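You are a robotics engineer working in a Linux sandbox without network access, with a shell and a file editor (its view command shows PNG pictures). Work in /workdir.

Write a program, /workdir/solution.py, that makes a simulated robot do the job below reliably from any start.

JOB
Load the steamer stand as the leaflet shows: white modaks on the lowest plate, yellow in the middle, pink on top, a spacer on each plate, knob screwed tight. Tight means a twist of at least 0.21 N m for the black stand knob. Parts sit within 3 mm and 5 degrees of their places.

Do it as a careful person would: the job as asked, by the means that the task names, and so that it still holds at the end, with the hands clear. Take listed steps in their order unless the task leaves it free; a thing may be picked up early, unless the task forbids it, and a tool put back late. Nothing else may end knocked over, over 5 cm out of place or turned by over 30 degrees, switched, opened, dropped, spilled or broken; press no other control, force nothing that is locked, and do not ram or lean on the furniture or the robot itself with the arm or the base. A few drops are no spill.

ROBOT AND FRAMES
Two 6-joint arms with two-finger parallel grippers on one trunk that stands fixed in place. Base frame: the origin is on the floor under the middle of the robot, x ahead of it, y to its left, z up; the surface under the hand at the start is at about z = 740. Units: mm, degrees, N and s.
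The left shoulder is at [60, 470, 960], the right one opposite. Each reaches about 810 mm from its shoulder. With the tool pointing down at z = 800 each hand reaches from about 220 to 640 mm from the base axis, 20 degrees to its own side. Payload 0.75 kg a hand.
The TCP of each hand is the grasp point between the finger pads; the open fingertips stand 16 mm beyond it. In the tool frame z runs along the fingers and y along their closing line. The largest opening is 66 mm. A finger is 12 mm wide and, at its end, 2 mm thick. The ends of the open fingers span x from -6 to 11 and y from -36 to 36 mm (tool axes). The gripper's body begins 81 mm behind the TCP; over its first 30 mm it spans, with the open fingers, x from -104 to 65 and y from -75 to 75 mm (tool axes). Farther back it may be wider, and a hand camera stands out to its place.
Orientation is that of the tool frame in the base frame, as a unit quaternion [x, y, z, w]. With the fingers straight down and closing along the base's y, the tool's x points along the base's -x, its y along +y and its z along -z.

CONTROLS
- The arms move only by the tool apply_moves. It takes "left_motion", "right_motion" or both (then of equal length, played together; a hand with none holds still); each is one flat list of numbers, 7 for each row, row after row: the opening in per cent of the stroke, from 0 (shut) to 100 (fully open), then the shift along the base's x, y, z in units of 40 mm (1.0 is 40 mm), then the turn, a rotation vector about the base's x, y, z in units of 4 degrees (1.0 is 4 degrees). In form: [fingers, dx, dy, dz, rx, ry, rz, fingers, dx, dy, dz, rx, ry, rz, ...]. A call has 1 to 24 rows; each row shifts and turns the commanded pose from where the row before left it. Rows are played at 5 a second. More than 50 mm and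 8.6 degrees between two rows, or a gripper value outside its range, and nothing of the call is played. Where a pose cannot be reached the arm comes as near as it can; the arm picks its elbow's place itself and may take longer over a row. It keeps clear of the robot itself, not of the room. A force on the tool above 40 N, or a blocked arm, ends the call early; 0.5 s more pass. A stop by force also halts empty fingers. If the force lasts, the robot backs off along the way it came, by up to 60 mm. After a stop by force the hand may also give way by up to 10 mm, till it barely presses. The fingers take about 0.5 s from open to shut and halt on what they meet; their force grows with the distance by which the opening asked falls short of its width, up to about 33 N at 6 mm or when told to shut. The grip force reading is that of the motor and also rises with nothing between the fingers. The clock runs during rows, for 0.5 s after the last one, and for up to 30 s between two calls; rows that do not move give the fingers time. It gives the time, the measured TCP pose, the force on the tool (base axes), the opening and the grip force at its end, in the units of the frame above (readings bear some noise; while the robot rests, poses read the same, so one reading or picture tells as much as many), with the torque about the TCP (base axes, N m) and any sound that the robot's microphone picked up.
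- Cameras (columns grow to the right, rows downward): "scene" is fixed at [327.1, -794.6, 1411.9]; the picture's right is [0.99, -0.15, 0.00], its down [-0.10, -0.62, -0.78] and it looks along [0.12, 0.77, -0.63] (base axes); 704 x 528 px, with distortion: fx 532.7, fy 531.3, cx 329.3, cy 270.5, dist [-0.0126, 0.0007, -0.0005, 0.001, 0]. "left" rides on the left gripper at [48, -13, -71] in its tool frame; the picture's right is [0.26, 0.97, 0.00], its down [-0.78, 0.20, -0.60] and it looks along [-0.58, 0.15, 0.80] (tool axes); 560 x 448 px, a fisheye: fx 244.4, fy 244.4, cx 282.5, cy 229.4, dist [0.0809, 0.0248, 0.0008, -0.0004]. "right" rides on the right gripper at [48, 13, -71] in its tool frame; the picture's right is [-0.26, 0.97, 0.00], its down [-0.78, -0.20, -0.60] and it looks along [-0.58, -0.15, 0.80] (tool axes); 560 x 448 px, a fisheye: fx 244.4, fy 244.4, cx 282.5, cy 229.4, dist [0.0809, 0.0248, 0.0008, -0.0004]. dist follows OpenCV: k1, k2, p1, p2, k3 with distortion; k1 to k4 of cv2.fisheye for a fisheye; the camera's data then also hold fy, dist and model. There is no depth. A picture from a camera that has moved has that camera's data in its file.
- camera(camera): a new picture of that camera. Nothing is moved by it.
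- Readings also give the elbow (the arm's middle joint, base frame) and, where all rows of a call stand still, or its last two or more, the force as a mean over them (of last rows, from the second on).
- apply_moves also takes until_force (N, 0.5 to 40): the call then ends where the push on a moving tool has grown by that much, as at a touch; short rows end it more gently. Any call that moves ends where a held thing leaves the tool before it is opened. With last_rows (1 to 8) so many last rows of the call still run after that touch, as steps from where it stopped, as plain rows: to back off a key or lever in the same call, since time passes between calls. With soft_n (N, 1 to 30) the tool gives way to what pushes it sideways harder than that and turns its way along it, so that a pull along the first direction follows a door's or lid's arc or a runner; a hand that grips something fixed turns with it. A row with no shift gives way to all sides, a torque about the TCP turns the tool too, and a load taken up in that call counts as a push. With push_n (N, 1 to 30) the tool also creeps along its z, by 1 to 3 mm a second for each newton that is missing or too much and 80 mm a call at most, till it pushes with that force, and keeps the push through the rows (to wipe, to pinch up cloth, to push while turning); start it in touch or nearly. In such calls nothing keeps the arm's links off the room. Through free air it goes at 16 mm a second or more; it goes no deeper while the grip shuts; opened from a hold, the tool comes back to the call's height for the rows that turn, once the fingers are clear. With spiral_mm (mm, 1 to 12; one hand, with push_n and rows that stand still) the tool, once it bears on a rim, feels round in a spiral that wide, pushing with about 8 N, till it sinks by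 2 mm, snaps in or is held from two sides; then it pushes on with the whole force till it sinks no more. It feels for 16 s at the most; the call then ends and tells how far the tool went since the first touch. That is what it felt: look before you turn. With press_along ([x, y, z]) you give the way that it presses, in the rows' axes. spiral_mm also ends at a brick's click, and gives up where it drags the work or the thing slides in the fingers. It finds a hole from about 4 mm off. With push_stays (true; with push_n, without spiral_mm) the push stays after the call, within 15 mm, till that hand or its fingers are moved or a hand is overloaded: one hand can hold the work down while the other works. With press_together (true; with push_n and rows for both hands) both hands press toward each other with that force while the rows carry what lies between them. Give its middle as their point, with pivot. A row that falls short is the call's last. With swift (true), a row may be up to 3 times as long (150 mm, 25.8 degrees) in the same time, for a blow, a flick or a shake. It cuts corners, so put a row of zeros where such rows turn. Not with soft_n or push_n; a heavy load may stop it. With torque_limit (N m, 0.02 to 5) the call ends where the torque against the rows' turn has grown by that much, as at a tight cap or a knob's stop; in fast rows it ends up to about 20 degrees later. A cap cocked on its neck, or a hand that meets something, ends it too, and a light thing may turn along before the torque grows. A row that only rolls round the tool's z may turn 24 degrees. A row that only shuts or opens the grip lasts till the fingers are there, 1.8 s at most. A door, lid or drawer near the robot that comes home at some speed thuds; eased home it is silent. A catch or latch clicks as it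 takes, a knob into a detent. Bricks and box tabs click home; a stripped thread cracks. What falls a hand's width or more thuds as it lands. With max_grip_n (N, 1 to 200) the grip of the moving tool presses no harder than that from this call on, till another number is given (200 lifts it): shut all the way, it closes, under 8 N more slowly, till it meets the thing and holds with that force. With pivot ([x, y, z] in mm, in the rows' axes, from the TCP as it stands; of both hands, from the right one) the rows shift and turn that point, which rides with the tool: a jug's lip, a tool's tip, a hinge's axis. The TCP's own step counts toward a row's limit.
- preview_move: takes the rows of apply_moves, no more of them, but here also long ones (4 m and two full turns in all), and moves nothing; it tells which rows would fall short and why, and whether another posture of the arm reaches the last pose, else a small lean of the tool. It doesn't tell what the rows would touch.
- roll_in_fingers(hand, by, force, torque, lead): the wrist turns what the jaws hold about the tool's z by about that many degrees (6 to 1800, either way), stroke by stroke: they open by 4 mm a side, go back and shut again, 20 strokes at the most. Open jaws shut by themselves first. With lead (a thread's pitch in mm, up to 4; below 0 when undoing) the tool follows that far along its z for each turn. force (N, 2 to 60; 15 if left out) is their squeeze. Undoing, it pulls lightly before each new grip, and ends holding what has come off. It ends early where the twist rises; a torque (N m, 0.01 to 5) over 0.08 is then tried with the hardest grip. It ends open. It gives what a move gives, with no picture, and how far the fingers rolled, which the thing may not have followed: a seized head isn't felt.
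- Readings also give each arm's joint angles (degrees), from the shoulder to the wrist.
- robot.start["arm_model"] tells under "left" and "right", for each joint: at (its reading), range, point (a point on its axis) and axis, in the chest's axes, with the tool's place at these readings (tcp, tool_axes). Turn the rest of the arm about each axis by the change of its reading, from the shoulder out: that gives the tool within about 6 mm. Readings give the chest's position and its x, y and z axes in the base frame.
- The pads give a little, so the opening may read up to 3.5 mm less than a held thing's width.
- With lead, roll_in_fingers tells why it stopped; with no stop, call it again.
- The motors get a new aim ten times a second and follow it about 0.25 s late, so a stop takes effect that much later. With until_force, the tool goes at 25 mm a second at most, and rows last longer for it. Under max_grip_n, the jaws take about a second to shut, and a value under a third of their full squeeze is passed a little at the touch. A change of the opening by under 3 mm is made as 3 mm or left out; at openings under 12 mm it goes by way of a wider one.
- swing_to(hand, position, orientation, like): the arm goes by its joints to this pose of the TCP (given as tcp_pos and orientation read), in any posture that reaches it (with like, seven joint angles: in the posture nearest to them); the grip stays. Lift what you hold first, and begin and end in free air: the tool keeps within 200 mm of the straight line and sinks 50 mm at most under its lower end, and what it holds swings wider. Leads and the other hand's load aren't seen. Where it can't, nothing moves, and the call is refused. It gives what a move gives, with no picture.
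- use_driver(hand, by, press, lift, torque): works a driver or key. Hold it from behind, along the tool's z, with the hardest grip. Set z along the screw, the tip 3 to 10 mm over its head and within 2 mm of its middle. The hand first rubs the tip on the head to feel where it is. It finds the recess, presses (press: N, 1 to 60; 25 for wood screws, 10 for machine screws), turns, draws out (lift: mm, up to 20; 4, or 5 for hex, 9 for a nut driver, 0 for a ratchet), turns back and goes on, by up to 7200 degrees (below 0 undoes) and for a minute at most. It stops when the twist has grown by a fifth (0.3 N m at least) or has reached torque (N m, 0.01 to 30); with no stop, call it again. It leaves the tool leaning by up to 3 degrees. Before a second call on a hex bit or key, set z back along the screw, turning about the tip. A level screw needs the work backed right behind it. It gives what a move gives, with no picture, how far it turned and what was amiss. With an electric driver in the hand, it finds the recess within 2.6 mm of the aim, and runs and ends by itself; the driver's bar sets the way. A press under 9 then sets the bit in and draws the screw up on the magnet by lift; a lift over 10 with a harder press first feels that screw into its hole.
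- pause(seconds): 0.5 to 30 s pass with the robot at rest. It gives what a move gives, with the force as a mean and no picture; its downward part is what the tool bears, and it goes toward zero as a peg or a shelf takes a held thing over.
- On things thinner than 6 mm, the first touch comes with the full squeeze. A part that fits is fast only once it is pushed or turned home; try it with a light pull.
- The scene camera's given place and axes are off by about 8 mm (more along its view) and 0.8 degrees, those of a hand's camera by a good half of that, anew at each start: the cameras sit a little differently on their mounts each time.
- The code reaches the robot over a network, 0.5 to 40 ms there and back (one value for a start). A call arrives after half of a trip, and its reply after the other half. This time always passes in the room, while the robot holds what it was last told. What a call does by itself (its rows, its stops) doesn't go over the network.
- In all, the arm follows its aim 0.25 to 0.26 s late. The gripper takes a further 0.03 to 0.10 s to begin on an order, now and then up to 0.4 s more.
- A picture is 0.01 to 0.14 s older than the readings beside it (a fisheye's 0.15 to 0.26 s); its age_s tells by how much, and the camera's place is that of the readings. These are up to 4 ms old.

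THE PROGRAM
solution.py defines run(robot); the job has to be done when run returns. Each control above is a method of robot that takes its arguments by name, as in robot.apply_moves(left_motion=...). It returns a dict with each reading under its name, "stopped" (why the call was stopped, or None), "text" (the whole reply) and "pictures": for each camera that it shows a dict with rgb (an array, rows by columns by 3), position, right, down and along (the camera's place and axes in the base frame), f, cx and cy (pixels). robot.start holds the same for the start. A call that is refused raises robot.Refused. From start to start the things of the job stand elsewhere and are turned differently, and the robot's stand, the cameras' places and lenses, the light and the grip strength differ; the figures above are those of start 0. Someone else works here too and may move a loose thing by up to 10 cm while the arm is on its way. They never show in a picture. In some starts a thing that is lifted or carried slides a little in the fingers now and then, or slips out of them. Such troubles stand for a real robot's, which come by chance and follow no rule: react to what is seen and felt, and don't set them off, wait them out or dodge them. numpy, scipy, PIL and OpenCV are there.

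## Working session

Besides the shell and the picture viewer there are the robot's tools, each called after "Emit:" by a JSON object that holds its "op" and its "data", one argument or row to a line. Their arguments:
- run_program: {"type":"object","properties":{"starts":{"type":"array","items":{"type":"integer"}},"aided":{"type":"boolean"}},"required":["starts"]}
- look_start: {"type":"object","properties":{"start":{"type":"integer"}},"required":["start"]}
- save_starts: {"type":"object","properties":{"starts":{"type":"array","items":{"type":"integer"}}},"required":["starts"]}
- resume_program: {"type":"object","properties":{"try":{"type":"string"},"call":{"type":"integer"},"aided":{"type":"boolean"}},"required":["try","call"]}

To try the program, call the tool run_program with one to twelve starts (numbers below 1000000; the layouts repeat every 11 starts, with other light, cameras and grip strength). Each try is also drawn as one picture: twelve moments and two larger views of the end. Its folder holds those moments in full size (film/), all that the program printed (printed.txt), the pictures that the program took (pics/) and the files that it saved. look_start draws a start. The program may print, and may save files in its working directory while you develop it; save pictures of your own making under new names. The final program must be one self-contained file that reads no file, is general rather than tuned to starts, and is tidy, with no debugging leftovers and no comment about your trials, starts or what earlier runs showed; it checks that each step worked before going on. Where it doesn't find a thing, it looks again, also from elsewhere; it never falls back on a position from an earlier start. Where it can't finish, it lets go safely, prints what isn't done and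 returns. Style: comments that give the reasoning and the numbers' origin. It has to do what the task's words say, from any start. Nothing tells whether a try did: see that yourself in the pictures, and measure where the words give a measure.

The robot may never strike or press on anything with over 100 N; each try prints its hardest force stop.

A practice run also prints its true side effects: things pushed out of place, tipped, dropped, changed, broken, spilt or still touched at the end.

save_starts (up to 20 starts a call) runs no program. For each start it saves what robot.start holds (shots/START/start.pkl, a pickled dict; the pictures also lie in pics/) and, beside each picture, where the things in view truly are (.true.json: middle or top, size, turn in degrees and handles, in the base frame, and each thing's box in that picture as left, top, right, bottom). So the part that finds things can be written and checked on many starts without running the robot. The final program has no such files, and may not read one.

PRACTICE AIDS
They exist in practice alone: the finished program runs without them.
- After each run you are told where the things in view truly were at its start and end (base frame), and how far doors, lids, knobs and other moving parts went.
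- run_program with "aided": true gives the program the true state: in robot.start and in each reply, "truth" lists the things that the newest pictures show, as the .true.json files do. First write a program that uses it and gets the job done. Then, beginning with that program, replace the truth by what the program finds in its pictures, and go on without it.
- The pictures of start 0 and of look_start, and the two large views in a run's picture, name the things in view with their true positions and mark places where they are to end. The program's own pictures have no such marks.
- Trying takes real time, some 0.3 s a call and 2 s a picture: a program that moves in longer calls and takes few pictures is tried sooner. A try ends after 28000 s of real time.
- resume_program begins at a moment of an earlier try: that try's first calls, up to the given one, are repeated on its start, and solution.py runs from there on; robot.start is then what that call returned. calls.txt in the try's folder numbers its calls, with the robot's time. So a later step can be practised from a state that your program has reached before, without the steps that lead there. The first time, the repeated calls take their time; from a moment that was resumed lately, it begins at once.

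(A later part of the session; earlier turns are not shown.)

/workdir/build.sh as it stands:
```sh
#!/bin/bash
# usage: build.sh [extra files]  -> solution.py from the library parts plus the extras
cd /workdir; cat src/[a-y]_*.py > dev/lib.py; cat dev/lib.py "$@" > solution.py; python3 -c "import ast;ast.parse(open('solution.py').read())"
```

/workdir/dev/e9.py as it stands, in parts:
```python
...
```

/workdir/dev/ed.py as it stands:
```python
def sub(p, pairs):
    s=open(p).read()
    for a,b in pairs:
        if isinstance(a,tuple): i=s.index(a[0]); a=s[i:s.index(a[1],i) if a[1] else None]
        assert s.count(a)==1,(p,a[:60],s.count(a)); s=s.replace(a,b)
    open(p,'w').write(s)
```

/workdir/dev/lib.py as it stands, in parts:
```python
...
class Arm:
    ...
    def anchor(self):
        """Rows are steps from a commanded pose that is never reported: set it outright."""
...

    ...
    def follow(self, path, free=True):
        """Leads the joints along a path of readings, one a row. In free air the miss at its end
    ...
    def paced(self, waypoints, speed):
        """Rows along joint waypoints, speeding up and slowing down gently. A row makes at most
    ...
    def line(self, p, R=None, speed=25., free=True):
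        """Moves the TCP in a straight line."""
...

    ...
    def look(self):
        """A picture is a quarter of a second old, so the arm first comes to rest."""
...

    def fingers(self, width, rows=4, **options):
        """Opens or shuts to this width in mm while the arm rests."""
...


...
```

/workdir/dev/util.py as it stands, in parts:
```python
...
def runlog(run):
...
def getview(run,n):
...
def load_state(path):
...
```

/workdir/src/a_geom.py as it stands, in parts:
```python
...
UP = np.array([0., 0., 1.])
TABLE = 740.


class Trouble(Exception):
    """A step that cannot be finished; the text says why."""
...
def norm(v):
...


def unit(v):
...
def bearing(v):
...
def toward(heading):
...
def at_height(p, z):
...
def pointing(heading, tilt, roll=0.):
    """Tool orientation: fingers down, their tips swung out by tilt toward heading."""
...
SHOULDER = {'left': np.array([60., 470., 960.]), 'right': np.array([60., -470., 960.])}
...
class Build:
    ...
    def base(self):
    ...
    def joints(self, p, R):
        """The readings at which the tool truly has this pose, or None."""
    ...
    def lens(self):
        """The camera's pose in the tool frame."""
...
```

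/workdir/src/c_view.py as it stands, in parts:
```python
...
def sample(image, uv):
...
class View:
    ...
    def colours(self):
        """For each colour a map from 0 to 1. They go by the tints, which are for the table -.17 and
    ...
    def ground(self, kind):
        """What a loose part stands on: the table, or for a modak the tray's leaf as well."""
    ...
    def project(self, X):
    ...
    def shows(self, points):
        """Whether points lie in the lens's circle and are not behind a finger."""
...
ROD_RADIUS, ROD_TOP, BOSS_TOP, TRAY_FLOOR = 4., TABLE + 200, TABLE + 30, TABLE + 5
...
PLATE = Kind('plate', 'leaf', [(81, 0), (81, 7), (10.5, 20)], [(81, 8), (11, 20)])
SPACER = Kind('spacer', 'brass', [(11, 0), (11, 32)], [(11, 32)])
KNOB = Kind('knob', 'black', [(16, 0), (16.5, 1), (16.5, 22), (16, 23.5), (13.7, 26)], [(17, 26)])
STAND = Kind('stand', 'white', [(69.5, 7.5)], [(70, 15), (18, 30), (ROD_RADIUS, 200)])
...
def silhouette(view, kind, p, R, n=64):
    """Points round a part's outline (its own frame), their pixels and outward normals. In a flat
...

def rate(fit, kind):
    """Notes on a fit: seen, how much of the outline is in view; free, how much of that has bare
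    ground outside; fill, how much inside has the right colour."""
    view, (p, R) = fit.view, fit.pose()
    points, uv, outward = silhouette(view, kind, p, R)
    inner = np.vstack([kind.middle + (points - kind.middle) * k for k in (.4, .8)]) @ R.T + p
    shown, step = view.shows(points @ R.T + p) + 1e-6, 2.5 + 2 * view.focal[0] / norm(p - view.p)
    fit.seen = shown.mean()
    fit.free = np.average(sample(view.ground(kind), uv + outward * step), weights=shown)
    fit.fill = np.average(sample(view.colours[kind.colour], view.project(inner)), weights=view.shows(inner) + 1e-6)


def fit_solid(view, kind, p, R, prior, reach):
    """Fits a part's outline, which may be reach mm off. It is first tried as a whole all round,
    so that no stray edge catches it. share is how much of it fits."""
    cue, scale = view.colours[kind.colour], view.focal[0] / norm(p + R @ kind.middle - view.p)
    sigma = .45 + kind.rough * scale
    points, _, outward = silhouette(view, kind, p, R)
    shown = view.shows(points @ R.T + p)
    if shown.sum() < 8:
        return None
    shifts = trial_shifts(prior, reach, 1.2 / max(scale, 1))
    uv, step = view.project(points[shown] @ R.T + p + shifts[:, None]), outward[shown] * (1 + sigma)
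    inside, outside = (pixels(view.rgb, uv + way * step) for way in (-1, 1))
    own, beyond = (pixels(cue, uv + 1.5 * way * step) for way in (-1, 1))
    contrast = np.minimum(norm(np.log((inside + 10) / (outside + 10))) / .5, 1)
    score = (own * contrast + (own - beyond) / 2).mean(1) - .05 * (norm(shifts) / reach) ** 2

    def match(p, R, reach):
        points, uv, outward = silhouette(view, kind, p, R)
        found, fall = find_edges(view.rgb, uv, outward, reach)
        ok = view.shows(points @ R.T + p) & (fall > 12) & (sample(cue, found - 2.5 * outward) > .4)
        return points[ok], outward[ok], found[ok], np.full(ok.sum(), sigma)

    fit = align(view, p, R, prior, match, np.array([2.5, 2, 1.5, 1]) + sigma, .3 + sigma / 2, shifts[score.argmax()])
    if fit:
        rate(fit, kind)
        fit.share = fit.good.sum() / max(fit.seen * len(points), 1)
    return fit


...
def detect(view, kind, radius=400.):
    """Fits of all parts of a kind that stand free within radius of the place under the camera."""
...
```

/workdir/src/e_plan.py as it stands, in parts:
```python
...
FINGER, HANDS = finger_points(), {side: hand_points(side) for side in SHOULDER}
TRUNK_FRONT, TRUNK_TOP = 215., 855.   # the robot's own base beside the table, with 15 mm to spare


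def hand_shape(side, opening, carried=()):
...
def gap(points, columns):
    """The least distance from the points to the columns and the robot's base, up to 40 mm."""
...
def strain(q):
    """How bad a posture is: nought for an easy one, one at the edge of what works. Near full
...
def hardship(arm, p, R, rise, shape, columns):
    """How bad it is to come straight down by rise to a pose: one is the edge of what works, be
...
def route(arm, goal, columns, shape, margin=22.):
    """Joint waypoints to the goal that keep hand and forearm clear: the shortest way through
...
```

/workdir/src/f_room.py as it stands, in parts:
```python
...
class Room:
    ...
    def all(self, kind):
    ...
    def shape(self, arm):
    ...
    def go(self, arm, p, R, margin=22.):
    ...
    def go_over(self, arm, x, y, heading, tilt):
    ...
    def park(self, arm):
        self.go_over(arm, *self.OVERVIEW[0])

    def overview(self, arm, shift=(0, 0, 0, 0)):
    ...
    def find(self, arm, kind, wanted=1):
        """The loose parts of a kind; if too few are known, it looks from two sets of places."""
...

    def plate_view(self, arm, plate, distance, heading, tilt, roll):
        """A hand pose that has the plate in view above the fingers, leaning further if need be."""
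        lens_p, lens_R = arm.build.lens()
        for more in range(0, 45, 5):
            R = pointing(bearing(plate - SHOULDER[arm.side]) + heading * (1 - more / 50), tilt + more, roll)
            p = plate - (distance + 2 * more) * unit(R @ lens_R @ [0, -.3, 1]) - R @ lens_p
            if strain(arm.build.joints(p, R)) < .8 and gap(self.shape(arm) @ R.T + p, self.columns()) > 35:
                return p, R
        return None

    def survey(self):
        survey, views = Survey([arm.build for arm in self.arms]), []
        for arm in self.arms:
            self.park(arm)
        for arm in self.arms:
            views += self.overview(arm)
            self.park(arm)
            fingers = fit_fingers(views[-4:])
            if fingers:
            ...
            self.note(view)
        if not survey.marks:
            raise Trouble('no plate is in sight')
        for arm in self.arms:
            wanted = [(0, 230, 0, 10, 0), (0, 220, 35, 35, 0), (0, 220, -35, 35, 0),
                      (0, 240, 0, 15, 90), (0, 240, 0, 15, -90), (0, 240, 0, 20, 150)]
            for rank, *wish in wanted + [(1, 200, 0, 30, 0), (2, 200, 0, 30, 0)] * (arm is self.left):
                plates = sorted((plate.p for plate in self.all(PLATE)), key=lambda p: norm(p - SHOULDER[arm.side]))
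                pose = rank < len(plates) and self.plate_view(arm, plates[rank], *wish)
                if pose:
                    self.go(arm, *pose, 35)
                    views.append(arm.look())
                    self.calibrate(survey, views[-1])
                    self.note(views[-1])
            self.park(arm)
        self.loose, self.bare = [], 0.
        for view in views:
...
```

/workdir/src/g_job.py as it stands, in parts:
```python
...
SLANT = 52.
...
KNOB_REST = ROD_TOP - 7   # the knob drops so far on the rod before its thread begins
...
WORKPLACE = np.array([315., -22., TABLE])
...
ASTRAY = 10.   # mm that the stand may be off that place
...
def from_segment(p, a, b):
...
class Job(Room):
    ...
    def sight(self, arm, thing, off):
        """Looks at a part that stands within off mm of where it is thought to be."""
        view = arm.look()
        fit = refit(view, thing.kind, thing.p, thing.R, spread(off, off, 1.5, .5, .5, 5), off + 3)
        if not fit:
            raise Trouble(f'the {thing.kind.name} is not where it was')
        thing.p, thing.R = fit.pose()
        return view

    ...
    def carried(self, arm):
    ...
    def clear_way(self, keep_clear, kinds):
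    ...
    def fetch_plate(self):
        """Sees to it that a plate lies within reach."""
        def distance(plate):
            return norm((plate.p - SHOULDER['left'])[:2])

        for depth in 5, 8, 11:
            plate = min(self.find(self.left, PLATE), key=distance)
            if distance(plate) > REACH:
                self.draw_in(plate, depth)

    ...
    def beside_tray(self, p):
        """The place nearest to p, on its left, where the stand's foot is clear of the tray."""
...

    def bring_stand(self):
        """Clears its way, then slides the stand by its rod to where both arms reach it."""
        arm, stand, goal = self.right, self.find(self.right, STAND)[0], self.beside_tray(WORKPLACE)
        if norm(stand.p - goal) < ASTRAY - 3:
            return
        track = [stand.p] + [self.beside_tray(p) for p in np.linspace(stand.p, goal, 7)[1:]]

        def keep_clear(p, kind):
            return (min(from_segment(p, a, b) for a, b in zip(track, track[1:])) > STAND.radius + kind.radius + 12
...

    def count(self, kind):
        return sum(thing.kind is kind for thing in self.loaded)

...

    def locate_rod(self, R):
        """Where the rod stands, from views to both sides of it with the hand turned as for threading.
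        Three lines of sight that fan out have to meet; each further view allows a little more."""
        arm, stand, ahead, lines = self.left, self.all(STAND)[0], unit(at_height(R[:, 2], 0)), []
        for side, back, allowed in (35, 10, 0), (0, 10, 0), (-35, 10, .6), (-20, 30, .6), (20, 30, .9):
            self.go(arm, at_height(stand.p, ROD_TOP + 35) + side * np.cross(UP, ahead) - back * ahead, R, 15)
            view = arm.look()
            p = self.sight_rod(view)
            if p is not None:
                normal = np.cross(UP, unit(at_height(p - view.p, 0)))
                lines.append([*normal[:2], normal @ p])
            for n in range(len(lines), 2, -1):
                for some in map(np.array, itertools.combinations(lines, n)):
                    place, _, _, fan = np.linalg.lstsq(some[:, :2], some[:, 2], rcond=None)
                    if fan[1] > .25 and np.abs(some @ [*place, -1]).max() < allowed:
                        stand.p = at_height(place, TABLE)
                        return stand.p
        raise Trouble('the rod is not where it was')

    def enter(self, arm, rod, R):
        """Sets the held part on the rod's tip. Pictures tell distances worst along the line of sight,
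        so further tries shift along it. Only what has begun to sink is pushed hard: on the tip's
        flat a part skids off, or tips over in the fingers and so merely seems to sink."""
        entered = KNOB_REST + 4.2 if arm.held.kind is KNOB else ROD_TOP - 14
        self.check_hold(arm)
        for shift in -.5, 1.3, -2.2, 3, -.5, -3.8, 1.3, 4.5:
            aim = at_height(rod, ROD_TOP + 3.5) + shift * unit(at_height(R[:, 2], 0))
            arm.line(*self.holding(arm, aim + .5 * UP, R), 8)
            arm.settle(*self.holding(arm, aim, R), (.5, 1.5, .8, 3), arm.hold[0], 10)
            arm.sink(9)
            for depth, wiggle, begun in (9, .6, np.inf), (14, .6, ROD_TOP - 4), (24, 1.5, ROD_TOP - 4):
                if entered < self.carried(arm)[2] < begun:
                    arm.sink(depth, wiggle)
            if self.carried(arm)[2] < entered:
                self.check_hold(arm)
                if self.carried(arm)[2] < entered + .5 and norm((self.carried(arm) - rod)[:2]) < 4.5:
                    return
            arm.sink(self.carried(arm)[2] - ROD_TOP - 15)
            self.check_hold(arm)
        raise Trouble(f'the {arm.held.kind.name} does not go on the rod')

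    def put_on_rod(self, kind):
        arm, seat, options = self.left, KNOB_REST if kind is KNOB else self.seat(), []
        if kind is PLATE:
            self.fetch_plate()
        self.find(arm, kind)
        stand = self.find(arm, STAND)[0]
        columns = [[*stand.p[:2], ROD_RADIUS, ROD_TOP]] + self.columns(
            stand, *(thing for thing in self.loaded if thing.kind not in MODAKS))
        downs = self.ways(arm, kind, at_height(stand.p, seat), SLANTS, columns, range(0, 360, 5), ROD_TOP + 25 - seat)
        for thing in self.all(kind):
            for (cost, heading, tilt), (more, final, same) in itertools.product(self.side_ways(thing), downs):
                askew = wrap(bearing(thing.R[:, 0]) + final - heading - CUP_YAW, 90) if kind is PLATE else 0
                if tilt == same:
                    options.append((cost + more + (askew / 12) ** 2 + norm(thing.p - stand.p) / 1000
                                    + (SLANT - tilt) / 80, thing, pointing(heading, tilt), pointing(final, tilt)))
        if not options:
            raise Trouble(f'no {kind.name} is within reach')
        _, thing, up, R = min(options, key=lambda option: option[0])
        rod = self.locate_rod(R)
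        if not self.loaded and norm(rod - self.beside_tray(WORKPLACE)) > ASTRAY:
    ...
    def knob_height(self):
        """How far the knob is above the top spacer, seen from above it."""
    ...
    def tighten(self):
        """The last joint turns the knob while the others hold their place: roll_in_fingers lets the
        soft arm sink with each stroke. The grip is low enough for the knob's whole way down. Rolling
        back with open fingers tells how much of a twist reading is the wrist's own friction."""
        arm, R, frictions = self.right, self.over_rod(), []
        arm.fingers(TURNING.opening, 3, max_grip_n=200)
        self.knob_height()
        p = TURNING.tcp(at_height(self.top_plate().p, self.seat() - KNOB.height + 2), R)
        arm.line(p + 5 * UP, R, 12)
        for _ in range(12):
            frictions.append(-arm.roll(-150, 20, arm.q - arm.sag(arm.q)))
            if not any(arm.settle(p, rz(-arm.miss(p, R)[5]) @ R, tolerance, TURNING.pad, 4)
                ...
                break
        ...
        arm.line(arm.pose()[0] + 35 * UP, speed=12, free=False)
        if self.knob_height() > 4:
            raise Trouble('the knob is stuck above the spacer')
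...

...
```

View /workdir/v/m.png

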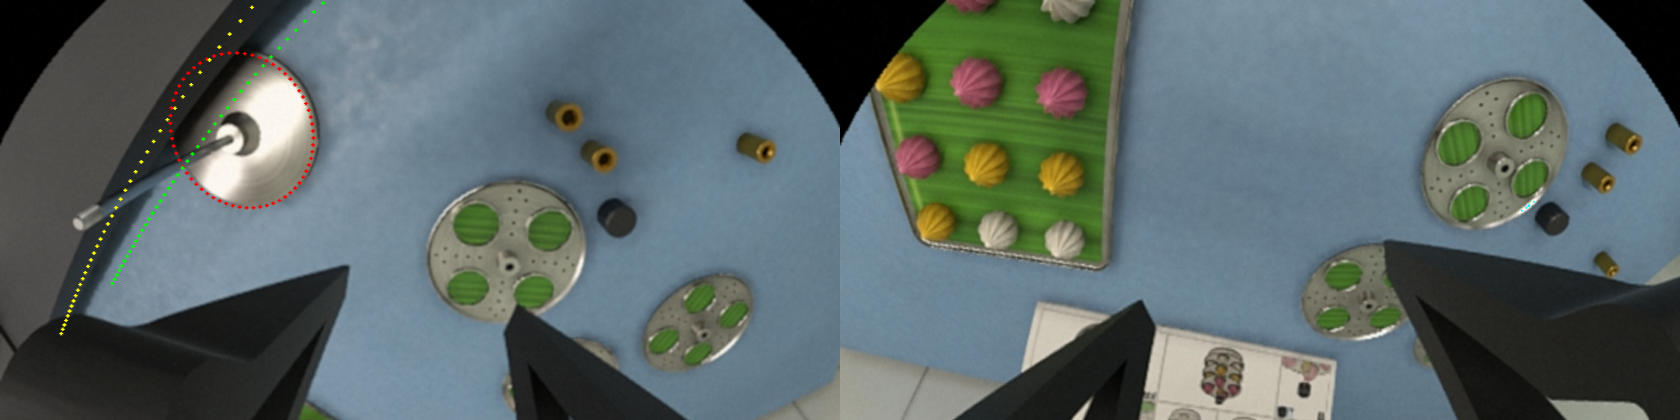

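```bash
cd /workdir && cat > /tmp/e.py <<'E'
import sys; sys.path.insert(0,'dev')
from ed import sub
sub('src/c_view.py',[
("[(16, 0), (16.5, 1), (16.5, 22), (16, 23.5), (13.7, 26)]","[(16, 0), (16.4, 2), (16.4, 21), (16, 23.9), (14, 26)]"),
(('def rate(fit, kind):','def fit_solid('),'''def rate(fit, kind):
    """Notes on a fit: seen, how much of the outline is in view; free, how much of that has bare
    ground outside; fill, how much inside has the right colour. The shade under the robot's base
    leaves no colours to judge by."""
    view, (p, R) = fit.view, fit.pose()
    points, uv, outward = silhouette(view, kind, p, R)
    outer = points @ R.T + p
    inner = np.vstack([kind.middle + (points - kind.middle) * k for k in (.4, .8)]) @ R.T + p
    step = 2.5 + 2 * view.focal[0] / norm(p - view.p)

    def mean(image, uv, points):
        return np.average(sample(image, uv), weights=view.shows(points) * (points[:, 0] > TRUNK_FRONT) + 1e-6)

    fit.seen = view.shows(outer).mean()
    fit.free = mean(view.ground(kind), uv + outward * step, outer)
    fit.fill = mean(view.colours[kind.colour], view.project(inner), inner)


''')])
sub('src/a_geom.py',[("TABLE = 740.\n","TABLE = 740.\nTRUNK_FRONT, TRUNK_TOP = 215., 855.   # the robot's own base beside the table, with 15 mm to spare\n")])
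sub('src/e_plan.py',[("TRUNK_FRONT, TRUNK_TOP = 215., 855.   # the robot's own base beside the table, with 15 mm to spare\n","")])
sub('src/f_room.py',[
("""        self.go_over(arm, *self.OVERVIEW[0])
""",'''        """Hard pushes shift the commanded pose by a little, so it is set anew here."""
        self.go_over(arm, *self.OVERVIEW[0])
        arm.anchor()
'''),
(('    def plate_view(','    def survey('),'''    def vantage(self, arm, place, distance, heading, tilt, roll):
        """A hand pose that has a place in view above the fingers, leaning further if need be."""
        lens_p, lens_R = arm.build.lens()
        for more in range(0, 45, 5):
            R = pointing(bearing(place - SHOULDER[arm.side]) + heading * (1 - more / 50), tilt + more, roll)
            p = place - (distance + 2 * more) * unit(R @ lens_R @ [0, -.3, 1]) - R @ lens_p
            if strain(arm.build.joints(p, R)) < .8 and gap(self.shape(arm) @ R.T + p, self.columns()) > 35:
                return p, R
        return None

'''),
("self.plate_view(","self.vantage(")])
sub('src/g_job.py',[
("for depth in 5, 8, 11:","for depth in 8, 11, 14:"),
(('    def bring_stand(self):','    def count('),'''    def rod_grip(self, stand, track):
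        """The arm that slides the stand along the track most easily, and its pose for a place of the
        stand and a distance short of the rod. A low grip is the steadiest; a high and flat one
        reaches farther and clears the robot's base."""
        def pose(arm, rise, tilt, swing, p, back=0.):
            heading = bearing(p - SHOULDER[arm.side]) + swing
            return at_height(p, BOSS_TOP + rise) - (back + 2) * toward(heading), pointing(heading, tilt)

        columns, shapes, found = self.columns(stand), {arm: hand_shape(arm.side, 66) for arm in self.arms}, []
        for way in itertools.product(self.arms, (32, 75, 120), (44, SLANT, 60, 68), range(-60, 61, 10)):
            arm, rise, tilt, _ = way
            cost = max(hardship(arm, *pose(*way, p, back), 0, shapes[arm], columns) for p in track for back in (0, 50))
            if cost < 1:
                found.append((cost + rise / 150 + abs(tilt - SLANT) / 80 + self.whim * self.dice.random(), way))
        if not found:
            raise Trouble('the stand is out of reach')
        way = min(found, key=lambda item: item[0])[1]
        return way[0], functools.partial(pose, *way)

    def bring_stand(self):
        """Clears its way, then slides the stand by its rod to where both arms reach it."""
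        stand, goal = self.find(self.right, STAND)[0], self.beside_tray(WORKPLACE)
        if norm(stand.p - goal) < ASTRAY - 3:
            return
        track = [stand.p] + [self.beside_tray(p) for p in np.linspace(stand.p, goal, 7)[1:]]

        def keep_clear(p, kind):
            return (min(from_segment(p, a, b) for a, b in zip(track, track[1:])) > STAND.radius + kind.radius + 12
                    and norm((p - goal)[:2]) > PLATE.radius + kind.radius + 25)

        self.clear_way(keep_clear, (PLATE, SPACER, KNOB))
        arm, pose = self.rod_grip(stand, track)
        arm.fingers(66, 3, max_grip_n=200)
        for vantage in filter(None, (self.vantage(arm, stand.p, distance, 0, 25, 0) for distance in (230, 290, 350))):
            self.go(arm, *vantage)
            self.sight(arm, stand, 6)
            break
        self.go(arm, *pose(stand.p, 50), 15)
        arm.line(*pose(stand.p), 15)
        if abs(arm.fingers(0, 6) - 2 * ROD_RADIUS) > 3:
            raise Trouble('the fingers did not shut on the rod')
        # The hand bears most of the weight, yet trails its aim under the foot's friction; what is
        # missing is added next time.
        p, R = pose(stand.p)
        rod, lead, arm.payload = at_height(stand.p - p, 0) @ R, np.zeros(3), .5
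        arm.follow(arm.paced([arm.q] + [arm.joints(*pose(p)) for p in track[1:]], 8), False)
        for tries in range(8, -1, -1):
            p, R = arm.pose()
            stand.p = at_height(p + R @ rod, TABLE)
            if norm(goal - stand.p) < 3.5 or not tries:
                break
            lead += .7 * (goal - stand.p)
            arm.line(*pose(goal + lead), 8, free=False)
        arm.payload = 0.
        arm.line(*pose(stand.p), 5, free=False)
        arm.fingers(66)
        arm.line(pose(stand.p, 50)[0] + 50 * UP)
        self.park(arm)

'''),
(('    def locate_rod(self, R):','            view = arm.look()\n            p = self.sight_rod'),'''    def rod_views(self, R):
        """Places to both sides of the rod for the left hand, turned as for threading."""
        ahead, top = unit(at_height(R[:, 2], 0)), at_height(self.all(STAND)[0].p, ROD_TOP + 35)
        return [top + side * np.cross(UP, ahead) - back * ahead
                for side, back in ((35, 10), (0, 10), (-35, 10), (-20, 30), (20, 30))]

    def locate_rod(self, R):
        """Where the rod stands. Three lines of sight that fan out have to meet; after further views
        they may miss each other by a little more."""
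        arm, stand, lines = self.left, self.all(STAND)[0], []
        for place, allowed in zip(self.rod_views(R), (0, 0, .6, .6, .9)):
            self.go(arm, place, R, 15)
'''),
("""                    place, _, _, fan = np.linalg.lstsq(some[:, :2], some[:, 2], rcond=None)
                    if fan[1] > .25 and np.abs(some @ [*place, -1]).max() < allowed:
                        stand.p = at_height(place, TABLE)
""","""                    crossing, _, _, fan = np.linalg.lstsq(some[:, :2], some[:, 2], rcond=None)
                    if fan[1] > .25 and np.abs(some @ [*crossing, -1]).max() < allowed:
                        stand.p = at_height(crossing, TABLE)
"""),
("entered = KNOB_REST + 4.2 if","entered = KNOB_REST + 3.5 if"),
("for shift in -.5, 1.3, -2.2, 3, -.5, -3.8, 1.3, 4.5:","for shift in -.5, -2.2, 1.3, -3.8, 3, -.5, -2.2, 1.3:"),
("< entered + .5 and norm((self.carried(arm) - rod)[:2]) < 4.5:","< entered + 1 and norm((self.carried(arm) - rod)[:2]) < 7:"),
("""ROD_TOP + 25 - seat)
""","""ROD_TOP + 25 - seat)
        downs = [way for way in downs for R in [pointing(*way[1:])]
                 if all(strain(arm.build.joints(p, R)) < 1.5 for p in self.rod_views(R))]
"""),
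("if self.knob_height() > 4:","if self.knob_height() > 3.5:"),
])
E
python3 /tmp/e.py; ./build.sh; cat > /tmp/t.py <<'E'
import sys; sys.path.insert(0,'dev')
from util import *
r='028_start28'; L,F=runlog(r)
for n in (108,117,125,134,143): print(n,[(f.pose()[0][:2].round(),np.round([f.seen,f.share,f.free,f.fill],2)) for f in detect(getview(r,n),STAND)])
for r,P in (('028_start28',[(225,-14),(205,-30),(230,-90),(300,75),(740,-120),(700,-40),(650,-200)]),('028_start18',[(537,25),(593,29),(630,30),(600,100),(530,-50)])):
    job=load_state(f'runs/{r}/state_1.py'); stand=job.all(STAND)[0]
    for p in P:
        stand.p=np.array([*p,740.]); goal=job.beside_tray(WORKPLACE); track=[stand.p]+[job.beside_tray(p) for p in np.linspace(stand.p,goal,7)[1:]]
        keep=job.loose; job.loose=[t for t in keep if t.kind not in (PLATE,SPACER,KNOB) or min(from_segment(t.p,a,b) for a,b in zip(track,track[1:]))>STAND.radius+t.kind.radius+12]
        t0=time.time()
        try:
            arm,pose=job.rod_grip(stand,track); V=[job.vantage(arm,stand.p,d,0,25,0) for d in (230,290,350)]; print(p,arm.side,pose.args[1:],'%.1fs'%(time.time()-t0),[v and v[0].round() for v in V])
            q0=arm.q; v=next(filter(None,V),None)
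            if v: arm.q=route(arm,arm.joints(*v),job.columns(),job.shape(arm))[-1]
            print('     route',len(route(arm,arm.joints(*pose(stand.p,50)),job.columns(),job.shape(arm),15))); arm.q=q0
        except Trouble as e: print(p,e)
        job.loose=keep
E
python3 /tmp/t.py
```

```text
108 [(array([226., -14.]), array([1.  , 0.47, 0.95, 0.94]))]
117 [(array([225., -14.]), array([1.  , 0.48, 0.95, 0.9 ]))]
125 [(array([225., -14.]), array([0.7 , 0.78, 0.95, 0.96]))]
134 [(array([226., -14.]), array([1.  , 0.52, 0.95, 0.94]))]
143 [(array([225., -14.]), array([1.  , 0.55, 0.95, 0.91]))]
(225, -14) left (120, 52.0, -60) 1.0s [None, None, array([155., 137., 944.])]
     route 2
(205, -30) left (120, 52.0, -60) 1.0s [None, None, array([142., 124., 944.])]
     route 3
(230, -90) left (120, 52.0, -60) 1.0s [None, None, array([166.,  63., 944.])]
     route 2
(300, 75) left (32, 52.0, -60) 1.0s [None, None, array([200., 207., 944.])]
     route 3
(740, -120) the stand is out of reach
(700, -40) the stand is out of reach
(650, -200) right (32, 52.0, 30) 0.9s [array([ 567., -229.,  859.]), array([ 526., -242.,  901.]), array([ 486., -254.,  944.])]
     route 2
(537, 25) left (32, 52.0, -40) 1.0s [array([471.,  80., 855.]), array([437., 105., 897.]), array([403., 130., 940.])]
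     route 2
(593, 29) left (32, 52.0, -30) 1.0s [array([524.,  80., 855.]), array([488., 103., 897.]), array([453., 126., 940.])]
     route 2
(630, 30) left (75, 52.0, -20) 0.9s [array([560.,  79., 855.]), array([523., 100., 897.]), array([487., 122., 940.])]
     route 2
(600, 100) left (32, 52.0, -40) 0.9s [array([527., 145., 855.]), array([489., 164., 897.]), array([452., 184., 940.])]
     route 2
(530, -50) right (32, 52.0, 30) 1.0s [array([ 459., -106.,  861.]), array([ 424., -130.,  903.]), array([ 389., -154.,  946.])]
     route 2
```

```bash
cd /workdir && cat > /tmp/e.py <<'E'
import sys; sys.path.insert(0,'dev')
from ed import sub
sub('src/g_job.py',[
("""        for vantage in filter(None, (self.vantage(arm, stand.p, distance, 0, 25, 0) for distance in (230, 290, 350))):
            self.go(arm, *vantage)
            self.sight(arm, stand, 6)
            break
""","""        vantage = next(filter(None, (self.vantage(arm, stand.p, far, 0, 25, 0) for far in (230, 290, 350))), None)
        if vantage:
            self.go(arm, *vantage)
            self.sight(arm, stand, 6)
""")])
E
python3 /tmp/e.py; ./build.sh dev/z_dev.py dev/e9.py
```

```text
(no output)
```

Emit:
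{"op": "run_program", "data": {
  "starts": [18,28,27,23,25,26],
  "aided": true
}}

```text
start 18: the program ran to its end; ended at 1620 s after 789 calls; force stops 0; side effects: none; picture: runs/029_start18/film.png
truly, at the start (base frame, mm): steamer stand foot middle [530.0, 35.0, 840.0], turned -88.0 degrees; steamer plate middle [422.0, 212.0, 750.0], turned -93.0 degrees; brass spacer middle [340.0, 478.0, 756.0], turned 19.0 degrees; white modak middle [344.0, -287.0, 764.0], turned -23.0 degrees; white modak middle [362.0, -144.0, 764.0], turned -97.0 degrees; white modak middle [576.0, -172.0, 764.0], turned -124.0 degrees; white modak middle [567.0, -243.0, 764.0], turned -87.0 degrees; steamer plate middle [686.0, 221.0, 750.0], turned -87.0 degrees; brass spacer middle [606.0, 418.0, 756.0], turned -158.0 degrees; yellow modak middle [558.0, -314.0, 764.0], turned -50.0 degrees; yellow modak middle [496.0, -234.0, 764.0], turned 162.0 degrees; yellow modak middle [415.0, -296.0, 764.0], turned 88.0 degrees; yellow modak middle [505.0, -162.0, 764.0], turned 125.0 degrees; steamer plate middle [741.0, 465.0, 750.0], turned 13.0 degrees; brass spacer middle [486.0, 395.0, 756.0], turned -65.0 degrees; pink modak middle [434.0, -153.0, 764.0], turned 14.0 degrees
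truly, at the end (base frame, mm): steamer stand foot middle [312.0, -20.0, 840.0], turned -109.0 degrees; steamer plate middle [312.0, -20.0, 780.0], turned 152.0 degrees; brass spacer middle [312.0, -20.0, 910.0], turned -115.0 degrees; white modak middle [265.0, -34.0, 794.0], turned 121.0 degrees; white modak middle [326.0, -68.0, 794.0], turned 39.0 degrees; steamer plate middle [312.0, -20.0, 832.0], turned 150.0 degrees; yellow modak middle [265.0, -34.0, 846.0], turned -66.0 degrees; yellow modak middle [361.0, -8.0, 846.0], turned 160.0 degrees; yellow modak middle [325.0, -70.0, 846.0], turned 161.0 degrees; steamer plate middle [312.0, -20.0, 884.0], turned -31.0 degrees; pink modak middle [262.0, -30.0, 897.0], turned -5.0 degrees; pink modak middle [324.0, -68.0, 897.0], turned 116.0 degrees; pink modak middle [301.0, 30.0, 897.0], turned 90.0 degrees; pink modak middle [361.0, -8.0, 897.0], turned 98.0 degrees; black stand knob middle [312.0, -20.0, 939.0], turned -28.0 degrees; steel tray with a banana leaf middle [460.0, -229.0, 744.0], turned -97.0 degrees
102 the plate is not in the fingers as it should be

start 28: the program ran to its end; ended at 1986 s after 1028 calls; force stops 0; side effects: none; picture: runs/029_start28/film.png
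truly, at the start (base frame, mm): steamer stand foot middle [646.0, -110.0, 840.0], turned 93.0 degrees; steamer plate middle [388.0, 36.0, 750.0], turned 47.0 degrees; brass spacer middle [370.0, 220.0, 756.0], turned -30.0 degrees; white modak middle [488.0, -421.0, 764.0], turned -12.0 degrees; white modak middle [478.0, -277.0, 764.0], turned -86.0 degrees; white modak middle [694.0, -263.0, 764.0], turned -113.0 degrees; white modak middle [698.0, -335.0, 764.0], turned -76.0 degrees; steamer plate middle [680.0, 85.0, 750.0], turned -70.0 degrees; brass spacer middle [417.0, 232.0, 756.0], turned -122.0 degrees; yellow modak middle [703.0, -406.0, 764.0], turned -39.0 degrees; yellow modak middle [627.0, -339.0, 764.0], turned 173.0 degrees; yellow modak middle [560.0, -416.0, 764.0], turned 99.0 degrees; yellow modak middle [622.0, -268.0, 764.0], turned 136.0 degrees; steamer plate middle [696.0, 284.0, 750.0], turned -54.0 degrees; brass spacer middle [486.0, 381.0, 756.0], turned -152.0 degrees; pink modak middle [550.0, -272.0, 764.0], turned 25.0 degrees
truly, at the end (base frame, mm): steamer stand foot middle [308.0, -13.0, 840.0], turned 119.0 degrees; steamer plate middle [309.0, -13.0, 780.0], turned -37.0 degrees; white modak middle [302.0, 37.0, 794.0], turned 86.0 degrees; white modak middle [259.0, -18.0, 794.0], turned 41.0 degrees; white modak middle [318.0, -61.0, 794.0], turned -22.0 degrees; steamer plate middle [308.0, -13.0, 884.0], turned -129.0 degrees; yellow modak middle [303.0, 36.0, 846.0], turned -69.0 degrees; yellow modak middle [312.0, -63.0, 846.0], turned -167.0 degrees; yellow modak middle [259.0, -17.0, 845.0], turned -110.0 degrees; yellow modak middle [358.0, -8.0, 846.0], turned -87.0 degrees; steamer plate middle [309.0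, -12.0, 832.0], turned -130.0 degrees; brass spacer middle [309.0, -13.0, 910.0], turned 133.0 degrees; pink modak middle [358.0, -8.0, 897.0], turned 140.0 degrees; pink modak middle [258.0, -18.0, 897.0], turned 61.0 degrees; pink modak middle [303.0, 36.0, 897.0], turned -79.0 degrees; pink modak middle [313.0, -62.0, 897.0], turned 35.0 degrees
851 the knob has left the fingers
886 the knob has left the fingers
921 the knob has left the fingers
954 the knob has left the fingers
992 the knob has left the fingers

start 27: the program ran to its end; ended at 1572 s after 789 calls; force stops 0; side effects: none; picture: runs/029_start27/film.png
truly, at the start (base frame, mm): steamer stand foot middle [453.0, 35.0, 840.0], turned -114.0 degrees; steamer plate middle [513.0, 245.0, 750.0], turned -105.0 degrees; brass spacer middle [528.0, 527.0, 756.0], turned -122.0 degrees; white modak middle [474.0, -321.0, 764.0], turned -23.0 degrees; white modak middle [492.0, -178.0, 764.0], turned -97.0 degrees; white modak middle [706.0, -205.0, 764.0], turned -124.0 degrees; white modak middle [697.0, -277.0, 764.0], turned -87.0 degrees; steamer plate middle [737.0, 226.0, 750.0], turned -72.0 degrees; brass spacer middle [535.0, 377.0, 756.0], turned -67.0 degrees; yellow modak middle [688.0, -348.0, 764.0], turned -50.0 degrees; yellow modak middle [626.0, -268.0, 764.0], turned 162.0 degrees; yellow modak middle [545.0, -330.0, 764.0], turned 88.0 degrees; yellow modak middle [635.0, -196.0, 764.0], turned 125.0 degrees; steamer plate middle [773.0, 467.0, 750.0], turned -37.0 degrees; brass spacer middle [374.0, 381.0, 756.0], turned 3.0 degrees; pink modak middle [564.0, -187.0, 764.0], turned 14.0 degrees
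truly, at the end (base frame, mm): steamer stand foot middle [311.0, -23.0, 840.0], turned -132.0 degrees; steamer plate middle [311.0, -23.0, 780.0], turned 155.0 degrees; brass spacer middle [311.0, -23.0, 910.0], turned -178.0 degrees; white modak middle [264.0, -40.0, 794.0], turned 47.0 degrees; white modak middle [327.0, -70.0, 794.0], turned -52.0 degrees; steamer plate middle [311.0, -23.0, 884.0], turned -123.0 degrees; yellow modak middle [323.0, -72.0, 846.0], turned -127.0 degrees; yellow modak middle [262.0, -36.0, 846.0], turned -147.0 degrees; yellow modak middle [359.0, -11.0, 846.0], turned -89.0 degrees; steamer plate middle [311.0, -23.0, 832.0], turned -121.0 degrees; pink modak middle [301.0, 26.0, 897.0], turned 67.0 degrees; pink modak middle [261.0, -32.0, 897.0], turned 128.0 degrees; pink modak middle [359.0, -12.0, 897.0], turned 145.0 degrees; pink modak middle [321.0, -71.0, 897.0], turned 11.0 degrees; black stand knob middle [311.0, -23.0, 939.0], turned 173.0 degrees; steel tray with a banana leaf middle [590.0, -263.0, 744.0], turned -97.0 degrees
83 the left arm was stopped: stopped in row 7 (left hand): the held thing

start 23: the program ran to its end; ended at 1609 s after 802 calls; force stops 0; side effects: none; picture: runs/029_start23/film.png
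truly, at the start (base frame, mm): steamer stand foot middle [581.0, -140.0, 840.0], turned -92.0 degrees; steamer plate middle [461.0, 67.0, 750.0], turned -101.0 degrees; brass spacer middle [468.0, 220.0, 756.0], turned 160.0 degrees; white modak middle [446.0, -463.0, 764.0], turned -15.0 degrees; white modak middle [443.0, -319.0, 764.0], turned -89.0 degrees; white modak middle [659.0, -315.0, 764.0], turned -116.0 degrees; white modak middle [660.0, -387.0, 764.0], turned -79.0 degrees; steamer plate middle [671.0, 102.0, 750.0], turned -78.0 degrees; brass spacer middle [377.0, 274.0, 756.0], turned -149.0 degrees; yellow modak middle [662.0, -459.0, 764.0], turned -42.0 degrees; yellow modak middle [588.0, -389.0, 764.0], turned 170.0 degrees; yellow modak middle [518.0, -462.0, 764.0], turned 96.0 degrees; yellow modak middle [587.0, -317.0, 764.0], turned 133.0 degrees; steamer plate middle [666.0, 368.0, 750.0], turned 107.0 degrees; brass spacer middle [519.0, 235.0, 756.0], turned 156.0 degrees; pink modak middle [515.0, -318.0, 764.0], turned 22.0 degrees
truly, at the end (base frame, mm): steamer stand foot middle [319.0, -19.0, 840.0], turned -58.0 degrees; steamer plate middle [320.0, -18.0, 780.0], turned -124.0 degrees; white modak middle [271.0, -27.0, 794.0], turned 40.0 degrees; white modak middle [330.0, -69.0, 794.0], turned 83.0 degrees; steamer plate middle [320.0, -19.0, 884.0], turned -123.0 degrees; yellow modak middle [370.0, -9.0, 846.0], turned 70.0 degrees; yellow modak middle [331.0, -69.0, 846.0], turned -166.0 degrees; yellow modak middle [272.0, -31.0, 846.0], turned -79.0 degrees; steamer plate middle [320.0, -19.0, 832.0], turned 57.0 degrees; brass spacer middle [319.0, -19.0, 910.0], turned 175.0 degrees; pink modak middle [369.0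, -10.0, 897.0], turned -170.0 degrees; pink modak middle [271.0, -30.0, 897.0], turned 70.0 degrees; pink modak middle [330.0, -68.0, 897.0], turned -100.0 degrees; pink modak middle [309.0, 31.0, 897.0], turned -153.0 degrees; black stand knob middle [319.0, -19.0, 939.0], turned -168.0 degrees; steel tray with a banana leaf middle [552.0, -389.0, 744.0], turned -89.0 degrees
138 the spacer is not where it was

start 25: the program ran to its end; ended at 1684 s after 826 calls; force stops 0; side effects: none; picture: runs/029_start25/film.png
truly, at the start (base frame, mm): steamer stand foot middle [594.0, -87.0, 840.0], turned 85.0 degrees; steamer plate middle [431.0, 99.0, 750.0], turned -84.0 degrees; brass spacer middle [272.0, 172.0, 756.0], turned -163.0 degrees; white modak middle [470.0, -439.0, 764.0], turned 2.0 degrees; white modak middle [425.0, -303.0, 764.0], turned -72.0 degrees; white modak middle [631.0, -236.0, 764.0], turned -99.0 degrees; white modak middle [653.0, -304.0, 764.0], turned -62.0 degrees; steamer plate middle [689.0, 116.0, 750.0], turned -86.0 degrees; brass spacer middle [412.0, 291.0, 756.0], turned -117.0 degrees; yellow modak middle [675.0, -372.0, 764.0], turned -25.0 degrees; yellow modak middle [585.0, -326.0, 764.0], turned -173.0 degrees; yellow modak middle [538.0, -417.0, 764.0], turned 113.0 degrees; yellow modak middle [562.0, -258.0, 764.0], turned 150.0 degrees; steamer plate middle [626.0, 376.0, 750.0], turned -86.0 degrees; brass spacer middle [509.0, 327.0, 756.0], turned -164.0 degrees; pink modak middle [494.0, -280.0, 764.0], turned 39.0 degrees
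truly, at the end (base frame, mm): steamer stand foot middle [311.0, -24.0, 840.0], turned 108.0 degrees; steamer plate middle [312.0, -24.0, 780.0], turned -120.0 degrees; white modak middle [264.0, -35.0, 794.0], turned 35.0 degrees; white modak middle [326.0, -72.0, 794.0], turned 46.0 degrees; steamer plate middle [312.0, -25.0, 884.0], turned -124.0 degrees; yellow modak middle [320.0, -74.0, 846.0], turned -97.0 degrees; yellow modak middle [262.0, -34.0, 846.0], turned -68.0 degrees; yellow modak middle [362.0, -18.0, 846.0], turned -72.0 degrees; steamer plate middle [311.0, -25.0, 832.0], turned -125.0 degrees; brass spacer middle [312.0, -25.0, 910.0], turned -142.0 degrees; pink modak middle [264.0, -34.0, 897.0], turned 37.0 degrees; pink modak middle [362.0, -16.0, 897.0], turned -98.0 degrees; pink modak middle [301.0, 24.0, 897.0], turned -58.0 degrees; pink modak middle [322.0, -73.0, 897.0], turned 55.0 degrees; black stand knob middle [311.0, -24.0, 939.0], turned -29.0 degrees; steel tray with a banana leaf middle [550.0, -338.0, 744.0], turned -72.0 degrees

start 26: the program ran to its end; ended at 1667 s after 832 calls; force stops 0; side effects: none; picture: runs/029_start26/film.png
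truly, at the start (base frame, mm): steamer stand foot middle [529.0, -82.0, 840.0], turned 57.0 degrees; steamer plate middle [410.0, 126.0, 750.0], turned -90.0 degrees; brass spacer middle [479.0, 320.0, 756.0], turned 104.0 degrees; white modak middle [484.0, -390.0, 764.0], turned -16.0 degrees; white modak middle [483.0, -246.0, 764.0], turned -90.0 degrees; white modak middle [699.0, -245.0, 764.0], turned -117.0 degrees; white modak middle [699.0, -317.0, 764.0], turned -80.0 degrees; steamer plate middle [616.0, 159.0, 750.0], turned -78.0 degrees; brass spacer middle [427.0, 244.0, 756.0], turned -132.0 degrees; yellow modak middle [700.0, -389.0, 764.0], turned -43.0 degrees; yellow modak middle [627.0, -317.0, 764.0], turned 169.0 degrees; yellow modak middle [556.0, -389.0, 764.0], turned 95.0 degrees; yellow modak middle [627.0, -245.0, 764.0], turned 132.0 degrees; steamer plate middle [754.0, 402.0, 750.0], turned -121.0 degrees; brass spacer middle [592.0, 347.0, 756.0], turned 82.0 degrees; pink modak middle [555.0, -245.0, 764.0], turned 21.0 degrees
truly, at the end (base frame, mm): steamer stand foot middle [311.0, -22.0, 840.0], turned 78.0 degrees; steamer plate middle [311.0, -22.0, 780.0], turned 150.0 degrees; white modak middle [297.0, 25.0, 794.0], turned 31.0 degrees; white modak middle [263.0, -34.0, 794.0], turned 46.0 degrees; white modak middle [325.0, -69.0, 794.0], turned -10.0 degrees; steamer plate middle [311.0, -22.0, 832.0], turned 150.0 degrees; yellow modak middle [298.0, 27.0, 846.0], turned -55.0 degrees; yellow modak middle [263.0, -33.0, 846.0], turned 138.0 degrees; yellow modak middle [325.0, -71.0, 846.0], turned 168.0 degrees; steamer plate middle [311.0, -22.0, 884.0], turned 150.0 degrees; brass spacer middle [311.0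, -22.0, 910.0], turned -21.0 degrees; pink modak middle [324.0, -68.0, 897.0], turned 32.0 degrees; pink modak middle [262.0, -35.0, 897.0], turned 39.0 degrees; pink modak middle [297.0, 26.0, 897.0], turned -70.0 degrees; pink modak middle [359.0, -9.0, 897.0], turned 126.0 degrees; black stand knob middle [311.0, -22.0, 939.0], turned -69.0 degrees
111 the left arm was stopped: stopped in row 6 (left hand): the held thing
```

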